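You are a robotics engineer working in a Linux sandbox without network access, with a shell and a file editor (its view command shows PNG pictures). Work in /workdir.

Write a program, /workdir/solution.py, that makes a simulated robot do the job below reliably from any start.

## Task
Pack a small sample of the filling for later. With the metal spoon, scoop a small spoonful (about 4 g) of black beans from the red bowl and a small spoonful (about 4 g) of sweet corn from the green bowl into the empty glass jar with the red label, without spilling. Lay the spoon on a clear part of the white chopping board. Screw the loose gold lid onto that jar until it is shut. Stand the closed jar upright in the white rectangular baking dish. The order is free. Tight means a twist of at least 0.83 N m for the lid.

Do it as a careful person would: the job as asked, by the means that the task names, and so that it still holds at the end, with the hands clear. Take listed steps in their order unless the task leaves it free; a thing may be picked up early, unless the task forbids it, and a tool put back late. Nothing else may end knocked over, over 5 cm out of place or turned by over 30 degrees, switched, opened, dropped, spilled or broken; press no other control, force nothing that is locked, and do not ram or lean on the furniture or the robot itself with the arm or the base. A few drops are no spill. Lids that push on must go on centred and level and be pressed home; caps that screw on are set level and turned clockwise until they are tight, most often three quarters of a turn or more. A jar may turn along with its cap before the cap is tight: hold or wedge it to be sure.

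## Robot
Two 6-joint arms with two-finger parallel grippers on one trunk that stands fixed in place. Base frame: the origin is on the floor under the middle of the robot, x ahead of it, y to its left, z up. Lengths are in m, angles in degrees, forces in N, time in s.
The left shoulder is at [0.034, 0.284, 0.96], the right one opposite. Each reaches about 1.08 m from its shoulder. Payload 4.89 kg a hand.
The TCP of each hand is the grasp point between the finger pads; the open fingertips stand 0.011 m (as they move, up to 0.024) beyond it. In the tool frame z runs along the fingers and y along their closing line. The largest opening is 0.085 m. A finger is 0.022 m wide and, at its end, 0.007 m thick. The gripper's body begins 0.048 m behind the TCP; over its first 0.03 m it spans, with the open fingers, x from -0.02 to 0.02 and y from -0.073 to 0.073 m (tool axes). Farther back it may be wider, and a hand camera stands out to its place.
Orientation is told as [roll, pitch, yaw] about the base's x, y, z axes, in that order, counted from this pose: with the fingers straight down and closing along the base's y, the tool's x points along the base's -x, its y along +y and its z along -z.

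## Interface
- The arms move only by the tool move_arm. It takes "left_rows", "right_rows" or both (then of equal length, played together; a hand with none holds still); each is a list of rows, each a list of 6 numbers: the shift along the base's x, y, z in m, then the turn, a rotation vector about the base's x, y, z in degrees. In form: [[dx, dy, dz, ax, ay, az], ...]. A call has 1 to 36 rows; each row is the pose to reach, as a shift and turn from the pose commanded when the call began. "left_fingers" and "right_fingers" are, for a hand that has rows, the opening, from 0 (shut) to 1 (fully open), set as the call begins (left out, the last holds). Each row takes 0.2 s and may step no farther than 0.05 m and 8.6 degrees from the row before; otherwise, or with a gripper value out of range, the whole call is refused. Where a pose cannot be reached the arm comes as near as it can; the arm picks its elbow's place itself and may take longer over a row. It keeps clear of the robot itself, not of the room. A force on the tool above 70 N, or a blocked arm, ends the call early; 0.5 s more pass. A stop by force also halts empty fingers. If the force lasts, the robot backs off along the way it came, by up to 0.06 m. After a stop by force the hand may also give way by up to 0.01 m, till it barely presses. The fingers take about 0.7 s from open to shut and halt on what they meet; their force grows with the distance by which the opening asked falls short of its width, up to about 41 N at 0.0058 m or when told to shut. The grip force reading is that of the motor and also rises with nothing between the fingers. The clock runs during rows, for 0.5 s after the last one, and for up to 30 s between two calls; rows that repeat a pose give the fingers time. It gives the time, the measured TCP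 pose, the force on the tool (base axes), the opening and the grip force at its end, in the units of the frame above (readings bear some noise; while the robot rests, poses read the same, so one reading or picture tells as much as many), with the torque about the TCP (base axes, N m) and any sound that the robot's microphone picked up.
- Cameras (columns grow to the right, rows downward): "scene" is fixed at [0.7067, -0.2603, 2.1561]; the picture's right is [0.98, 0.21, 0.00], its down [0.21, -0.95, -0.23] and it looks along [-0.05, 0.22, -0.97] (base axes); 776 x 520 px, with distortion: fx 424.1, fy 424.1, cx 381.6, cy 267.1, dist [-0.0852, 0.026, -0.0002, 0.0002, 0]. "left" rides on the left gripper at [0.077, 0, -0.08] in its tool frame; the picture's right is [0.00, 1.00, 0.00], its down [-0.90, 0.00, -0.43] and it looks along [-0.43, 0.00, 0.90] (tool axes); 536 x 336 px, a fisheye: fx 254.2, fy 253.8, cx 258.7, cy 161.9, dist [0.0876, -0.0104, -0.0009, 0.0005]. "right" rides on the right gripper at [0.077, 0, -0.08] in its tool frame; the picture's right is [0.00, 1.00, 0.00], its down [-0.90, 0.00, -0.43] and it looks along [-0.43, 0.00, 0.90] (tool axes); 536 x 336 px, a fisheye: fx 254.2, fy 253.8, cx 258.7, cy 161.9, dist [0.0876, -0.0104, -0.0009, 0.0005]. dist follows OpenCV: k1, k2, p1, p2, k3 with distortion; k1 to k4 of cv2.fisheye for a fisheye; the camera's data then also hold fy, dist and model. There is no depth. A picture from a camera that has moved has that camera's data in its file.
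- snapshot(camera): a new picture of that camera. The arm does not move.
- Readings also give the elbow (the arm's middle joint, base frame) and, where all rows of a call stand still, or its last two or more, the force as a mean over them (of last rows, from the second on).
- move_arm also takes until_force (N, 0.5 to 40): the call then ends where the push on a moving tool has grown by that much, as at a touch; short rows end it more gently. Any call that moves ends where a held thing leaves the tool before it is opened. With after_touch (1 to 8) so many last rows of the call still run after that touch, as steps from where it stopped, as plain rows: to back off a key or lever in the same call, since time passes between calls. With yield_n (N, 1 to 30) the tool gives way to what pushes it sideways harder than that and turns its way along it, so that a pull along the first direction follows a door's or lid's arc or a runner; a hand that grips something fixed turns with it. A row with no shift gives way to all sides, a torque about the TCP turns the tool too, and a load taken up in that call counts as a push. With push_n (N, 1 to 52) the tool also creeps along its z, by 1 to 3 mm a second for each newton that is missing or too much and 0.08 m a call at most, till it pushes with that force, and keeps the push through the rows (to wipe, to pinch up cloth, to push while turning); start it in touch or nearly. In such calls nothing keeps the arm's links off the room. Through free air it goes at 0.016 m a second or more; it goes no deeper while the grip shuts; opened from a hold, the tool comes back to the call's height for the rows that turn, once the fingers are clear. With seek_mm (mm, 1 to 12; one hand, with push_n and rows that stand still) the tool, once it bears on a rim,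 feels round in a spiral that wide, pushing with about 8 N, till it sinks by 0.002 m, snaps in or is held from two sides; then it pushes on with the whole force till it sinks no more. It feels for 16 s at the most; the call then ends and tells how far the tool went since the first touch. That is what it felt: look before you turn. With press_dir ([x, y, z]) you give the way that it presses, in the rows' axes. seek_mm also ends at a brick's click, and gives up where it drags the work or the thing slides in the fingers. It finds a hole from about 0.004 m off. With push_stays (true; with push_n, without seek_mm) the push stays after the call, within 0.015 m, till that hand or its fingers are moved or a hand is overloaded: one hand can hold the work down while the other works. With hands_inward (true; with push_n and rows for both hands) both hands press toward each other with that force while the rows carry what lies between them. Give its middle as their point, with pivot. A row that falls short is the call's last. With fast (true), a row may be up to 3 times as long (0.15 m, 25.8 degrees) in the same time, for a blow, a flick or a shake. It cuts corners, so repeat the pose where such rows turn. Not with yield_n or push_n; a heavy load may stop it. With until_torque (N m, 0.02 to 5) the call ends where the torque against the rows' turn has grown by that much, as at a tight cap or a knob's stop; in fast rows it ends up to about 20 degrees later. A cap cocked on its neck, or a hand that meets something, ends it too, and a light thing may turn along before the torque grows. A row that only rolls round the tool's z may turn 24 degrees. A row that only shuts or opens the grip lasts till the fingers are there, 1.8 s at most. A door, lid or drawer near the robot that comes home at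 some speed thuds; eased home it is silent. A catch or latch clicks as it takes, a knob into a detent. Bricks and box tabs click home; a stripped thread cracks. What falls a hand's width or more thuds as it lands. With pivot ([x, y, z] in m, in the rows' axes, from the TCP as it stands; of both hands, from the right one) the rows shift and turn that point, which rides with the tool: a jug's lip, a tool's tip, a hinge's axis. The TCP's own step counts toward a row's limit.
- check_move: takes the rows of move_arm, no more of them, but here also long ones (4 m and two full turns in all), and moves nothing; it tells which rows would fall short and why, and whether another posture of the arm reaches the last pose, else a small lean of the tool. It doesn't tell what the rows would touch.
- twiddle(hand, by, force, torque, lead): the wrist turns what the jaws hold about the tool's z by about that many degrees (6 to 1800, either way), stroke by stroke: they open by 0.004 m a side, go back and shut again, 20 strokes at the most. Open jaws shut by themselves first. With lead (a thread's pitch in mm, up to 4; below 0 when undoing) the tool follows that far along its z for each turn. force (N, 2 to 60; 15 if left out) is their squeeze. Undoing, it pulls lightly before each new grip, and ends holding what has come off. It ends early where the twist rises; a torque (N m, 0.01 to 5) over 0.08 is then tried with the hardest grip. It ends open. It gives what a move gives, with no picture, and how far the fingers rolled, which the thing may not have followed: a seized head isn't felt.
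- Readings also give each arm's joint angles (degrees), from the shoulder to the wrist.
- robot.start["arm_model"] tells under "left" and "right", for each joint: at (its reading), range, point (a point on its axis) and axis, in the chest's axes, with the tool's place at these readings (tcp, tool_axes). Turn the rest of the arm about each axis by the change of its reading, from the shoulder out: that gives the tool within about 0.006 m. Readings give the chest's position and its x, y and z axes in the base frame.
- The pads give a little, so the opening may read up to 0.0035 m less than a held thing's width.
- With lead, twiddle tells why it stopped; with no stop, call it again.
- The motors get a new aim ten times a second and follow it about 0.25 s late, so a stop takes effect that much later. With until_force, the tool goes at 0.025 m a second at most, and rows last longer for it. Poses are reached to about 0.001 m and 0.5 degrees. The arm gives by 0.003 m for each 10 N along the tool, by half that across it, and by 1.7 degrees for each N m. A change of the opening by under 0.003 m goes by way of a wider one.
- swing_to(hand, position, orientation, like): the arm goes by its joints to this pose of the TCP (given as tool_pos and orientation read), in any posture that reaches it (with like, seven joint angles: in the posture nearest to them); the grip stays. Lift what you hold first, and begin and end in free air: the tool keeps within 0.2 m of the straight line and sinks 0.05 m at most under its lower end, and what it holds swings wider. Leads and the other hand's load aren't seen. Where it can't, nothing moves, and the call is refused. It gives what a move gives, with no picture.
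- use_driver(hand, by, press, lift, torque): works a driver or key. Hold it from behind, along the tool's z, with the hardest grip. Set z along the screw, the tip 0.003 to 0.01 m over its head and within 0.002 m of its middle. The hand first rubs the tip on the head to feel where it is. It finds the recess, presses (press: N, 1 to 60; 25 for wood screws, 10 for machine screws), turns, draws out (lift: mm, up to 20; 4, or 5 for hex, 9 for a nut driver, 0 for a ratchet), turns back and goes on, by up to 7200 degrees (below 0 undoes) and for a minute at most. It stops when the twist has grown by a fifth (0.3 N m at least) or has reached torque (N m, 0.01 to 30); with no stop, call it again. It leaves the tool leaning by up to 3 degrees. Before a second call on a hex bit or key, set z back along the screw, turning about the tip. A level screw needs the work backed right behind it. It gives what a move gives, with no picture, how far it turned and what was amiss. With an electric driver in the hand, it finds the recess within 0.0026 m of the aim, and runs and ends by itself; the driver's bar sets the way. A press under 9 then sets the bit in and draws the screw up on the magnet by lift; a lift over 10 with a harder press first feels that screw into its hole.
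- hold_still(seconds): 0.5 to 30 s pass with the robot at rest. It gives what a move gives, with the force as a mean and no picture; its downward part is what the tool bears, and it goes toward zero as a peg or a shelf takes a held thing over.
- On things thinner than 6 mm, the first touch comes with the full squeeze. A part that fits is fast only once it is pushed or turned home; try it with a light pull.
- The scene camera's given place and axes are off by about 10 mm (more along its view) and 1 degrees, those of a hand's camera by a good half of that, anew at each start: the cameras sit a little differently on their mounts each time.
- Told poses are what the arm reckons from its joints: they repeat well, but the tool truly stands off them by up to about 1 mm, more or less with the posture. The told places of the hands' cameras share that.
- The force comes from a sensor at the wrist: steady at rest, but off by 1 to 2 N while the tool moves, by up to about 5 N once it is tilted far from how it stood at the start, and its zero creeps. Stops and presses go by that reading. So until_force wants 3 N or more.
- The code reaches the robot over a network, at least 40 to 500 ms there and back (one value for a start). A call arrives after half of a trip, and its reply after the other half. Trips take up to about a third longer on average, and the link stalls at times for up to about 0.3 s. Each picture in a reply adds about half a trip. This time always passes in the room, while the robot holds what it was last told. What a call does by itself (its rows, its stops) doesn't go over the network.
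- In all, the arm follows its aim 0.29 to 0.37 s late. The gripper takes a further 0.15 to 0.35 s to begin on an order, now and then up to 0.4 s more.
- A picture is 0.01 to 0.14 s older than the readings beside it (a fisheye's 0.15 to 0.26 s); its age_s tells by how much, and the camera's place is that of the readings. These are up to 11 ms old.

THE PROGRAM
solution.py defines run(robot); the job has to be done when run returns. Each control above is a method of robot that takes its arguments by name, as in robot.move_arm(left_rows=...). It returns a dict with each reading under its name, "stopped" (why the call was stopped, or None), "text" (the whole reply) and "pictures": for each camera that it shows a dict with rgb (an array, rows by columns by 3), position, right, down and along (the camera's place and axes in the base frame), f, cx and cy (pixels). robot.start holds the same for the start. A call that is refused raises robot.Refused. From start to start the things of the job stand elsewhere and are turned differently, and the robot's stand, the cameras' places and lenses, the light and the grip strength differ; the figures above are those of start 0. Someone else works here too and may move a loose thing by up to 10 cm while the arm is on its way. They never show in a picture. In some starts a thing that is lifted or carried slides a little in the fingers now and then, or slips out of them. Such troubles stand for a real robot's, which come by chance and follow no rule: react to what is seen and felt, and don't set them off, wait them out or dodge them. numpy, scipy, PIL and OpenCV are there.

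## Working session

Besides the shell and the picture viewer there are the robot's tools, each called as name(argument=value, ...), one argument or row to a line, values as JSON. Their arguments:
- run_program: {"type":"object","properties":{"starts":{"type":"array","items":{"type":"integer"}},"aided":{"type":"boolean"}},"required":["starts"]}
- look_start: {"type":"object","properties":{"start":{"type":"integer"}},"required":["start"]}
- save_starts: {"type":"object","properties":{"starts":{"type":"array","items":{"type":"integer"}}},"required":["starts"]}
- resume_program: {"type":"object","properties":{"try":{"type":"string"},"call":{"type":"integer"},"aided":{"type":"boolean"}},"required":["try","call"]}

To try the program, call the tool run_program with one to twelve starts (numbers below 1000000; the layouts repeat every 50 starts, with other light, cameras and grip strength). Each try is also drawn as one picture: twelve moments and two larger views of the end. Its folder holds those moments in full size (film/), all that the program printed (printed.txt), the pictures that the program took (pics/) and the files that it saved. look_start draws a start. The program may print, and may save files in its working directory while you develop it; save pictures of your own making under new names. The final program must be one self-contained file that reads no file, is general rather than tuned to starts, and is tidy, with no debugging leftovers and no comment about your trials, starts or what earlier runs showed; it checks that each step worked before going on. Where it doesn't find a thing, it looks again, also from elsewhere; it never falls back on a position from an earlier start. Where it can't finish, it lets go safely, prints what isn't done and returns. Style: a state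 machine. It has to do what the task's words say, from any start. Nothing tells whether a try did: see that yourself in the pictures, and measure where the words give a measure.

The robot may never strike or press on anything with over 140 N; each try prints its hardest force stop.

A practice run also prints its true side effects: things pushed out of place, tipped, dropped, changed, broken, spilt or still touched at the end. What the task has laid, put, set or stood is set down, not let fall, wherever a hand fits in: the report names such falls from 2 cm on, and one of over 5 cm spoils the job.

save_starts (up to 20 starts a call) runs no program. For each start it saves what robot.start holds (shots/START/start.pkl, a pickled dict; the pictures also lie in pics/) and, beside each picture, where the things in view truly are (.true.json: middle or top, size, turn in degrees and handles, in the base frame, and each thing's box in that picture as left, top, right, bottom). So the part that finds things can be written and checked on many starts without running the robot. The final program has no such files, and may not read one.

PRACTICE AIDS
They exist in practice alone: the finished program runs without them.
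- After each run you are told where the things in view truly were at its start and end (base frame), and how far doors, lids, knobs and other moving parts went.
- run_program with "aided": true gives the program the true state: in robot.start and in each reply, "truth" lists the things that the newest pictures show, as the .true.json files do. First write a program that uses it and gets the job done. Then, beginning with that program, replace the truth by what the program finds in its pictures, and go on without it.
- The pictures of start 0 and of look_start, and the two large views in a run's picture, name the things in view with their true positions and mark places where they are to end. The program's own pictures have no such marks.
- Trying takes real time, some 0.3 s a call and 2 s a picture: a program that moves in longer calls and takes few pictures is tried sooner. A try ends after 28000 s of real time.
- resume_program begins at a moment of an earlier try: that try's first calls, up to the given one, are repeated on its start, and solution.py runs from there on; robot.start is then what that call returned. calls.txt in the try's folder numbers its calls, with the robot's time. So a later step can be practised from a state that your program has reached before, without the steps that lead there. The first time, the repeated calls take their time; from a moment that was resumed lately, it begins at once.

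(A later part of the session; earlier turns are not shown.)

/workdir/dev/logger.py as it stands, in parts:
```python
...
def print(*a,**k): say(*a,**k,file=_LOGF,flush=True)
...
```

View /tmp/e.png

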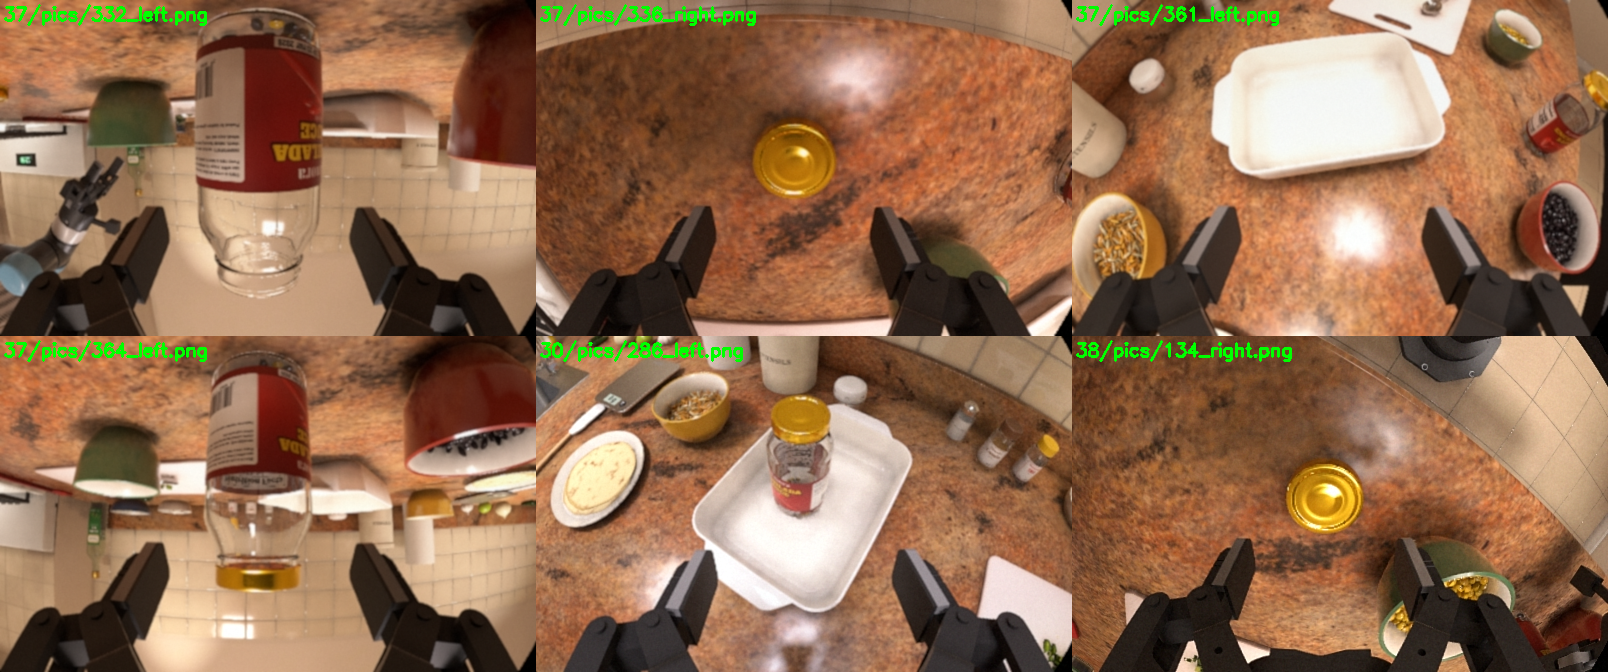

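```bash
cd /workdir; python3 - <<'EOF'
import cv2,numpy as np,glob
fs=[f'runs/043_start37/pics/{n}.png' for n in ('377_left','379_left','404_left')]+[f'runs/043_start38/pics/{n}.png' for n in ('123_left','125_right')]+['runs/043_start37/film/'+sorted(__import__('os').listdir('runs/043_start37/film'))[-1]]
ims=[]
for f in fs:
    im=cv2.resize(cv2.imread(f),(536,336)); cv2.putText(im,f.split('start')[1],(3,20),0,0.6,(0,255,0),2); ims.append(im)
cv2.imwrite('/tmp/e.png',np.vstack([np.hstack(ims[:3]),np.hstack(ims[3:])]))
EOF
cmp solution.py dev/final_042.py && cmp solution.py runs/043_start39/solution.py && echo same; grep -nE "open\(|pickle|truth|json|TODO|start [0-9]|run [0-9]|trial|debug" solution.py; grep -n "print(" solution.py; awk 'length>120' solution.py | wc -l; python3 - <<'EOF'
import ast,re,collections
s=open('/workdir/solution.py').read(); t=ast.parse(s)
names=[n.name for n in ast.walk(t) if isinstance(n,(ast.FunctionDef,ast.ClassDef))]+[x.id for n in t.body if isinstance(n,ast.Assign) for tg in n.targets for x in ast.walk(tg) if isinstance(x,ast.Name)]
print('unused:',[n for n in set(names) if len(re.findall(r'\b'+n+r'\b',s))<2 and not n.startswith('__')])
EOF
```

```text
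same
1337:                print(f"{state.__name__}: {trouble}")
1437:        print(f"the {thing.name} is nowhere to be seen")
2064:        print("Not done:", ", ".join(undone + [step for step in LAST_STEPS if step not in self.done]))
0
unused: []
```

View /tmp/e.png

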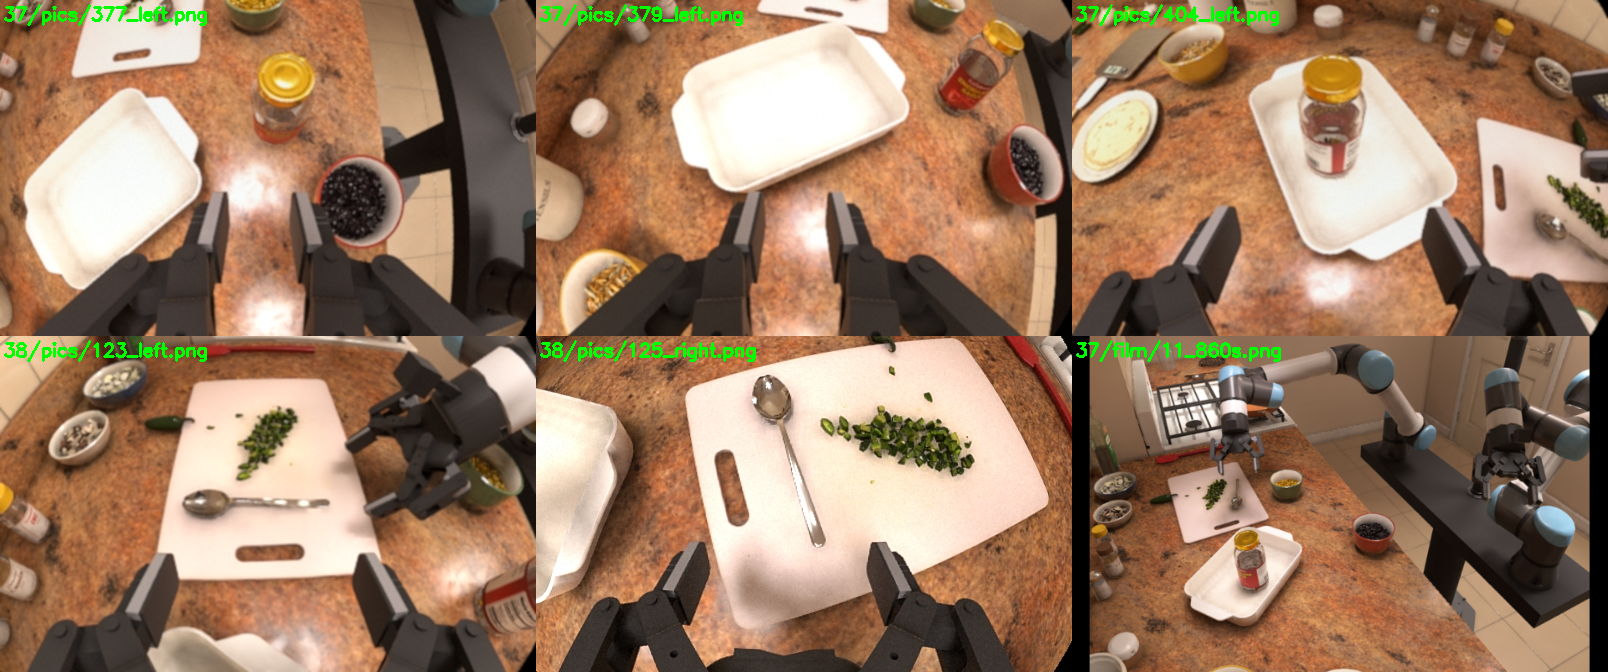

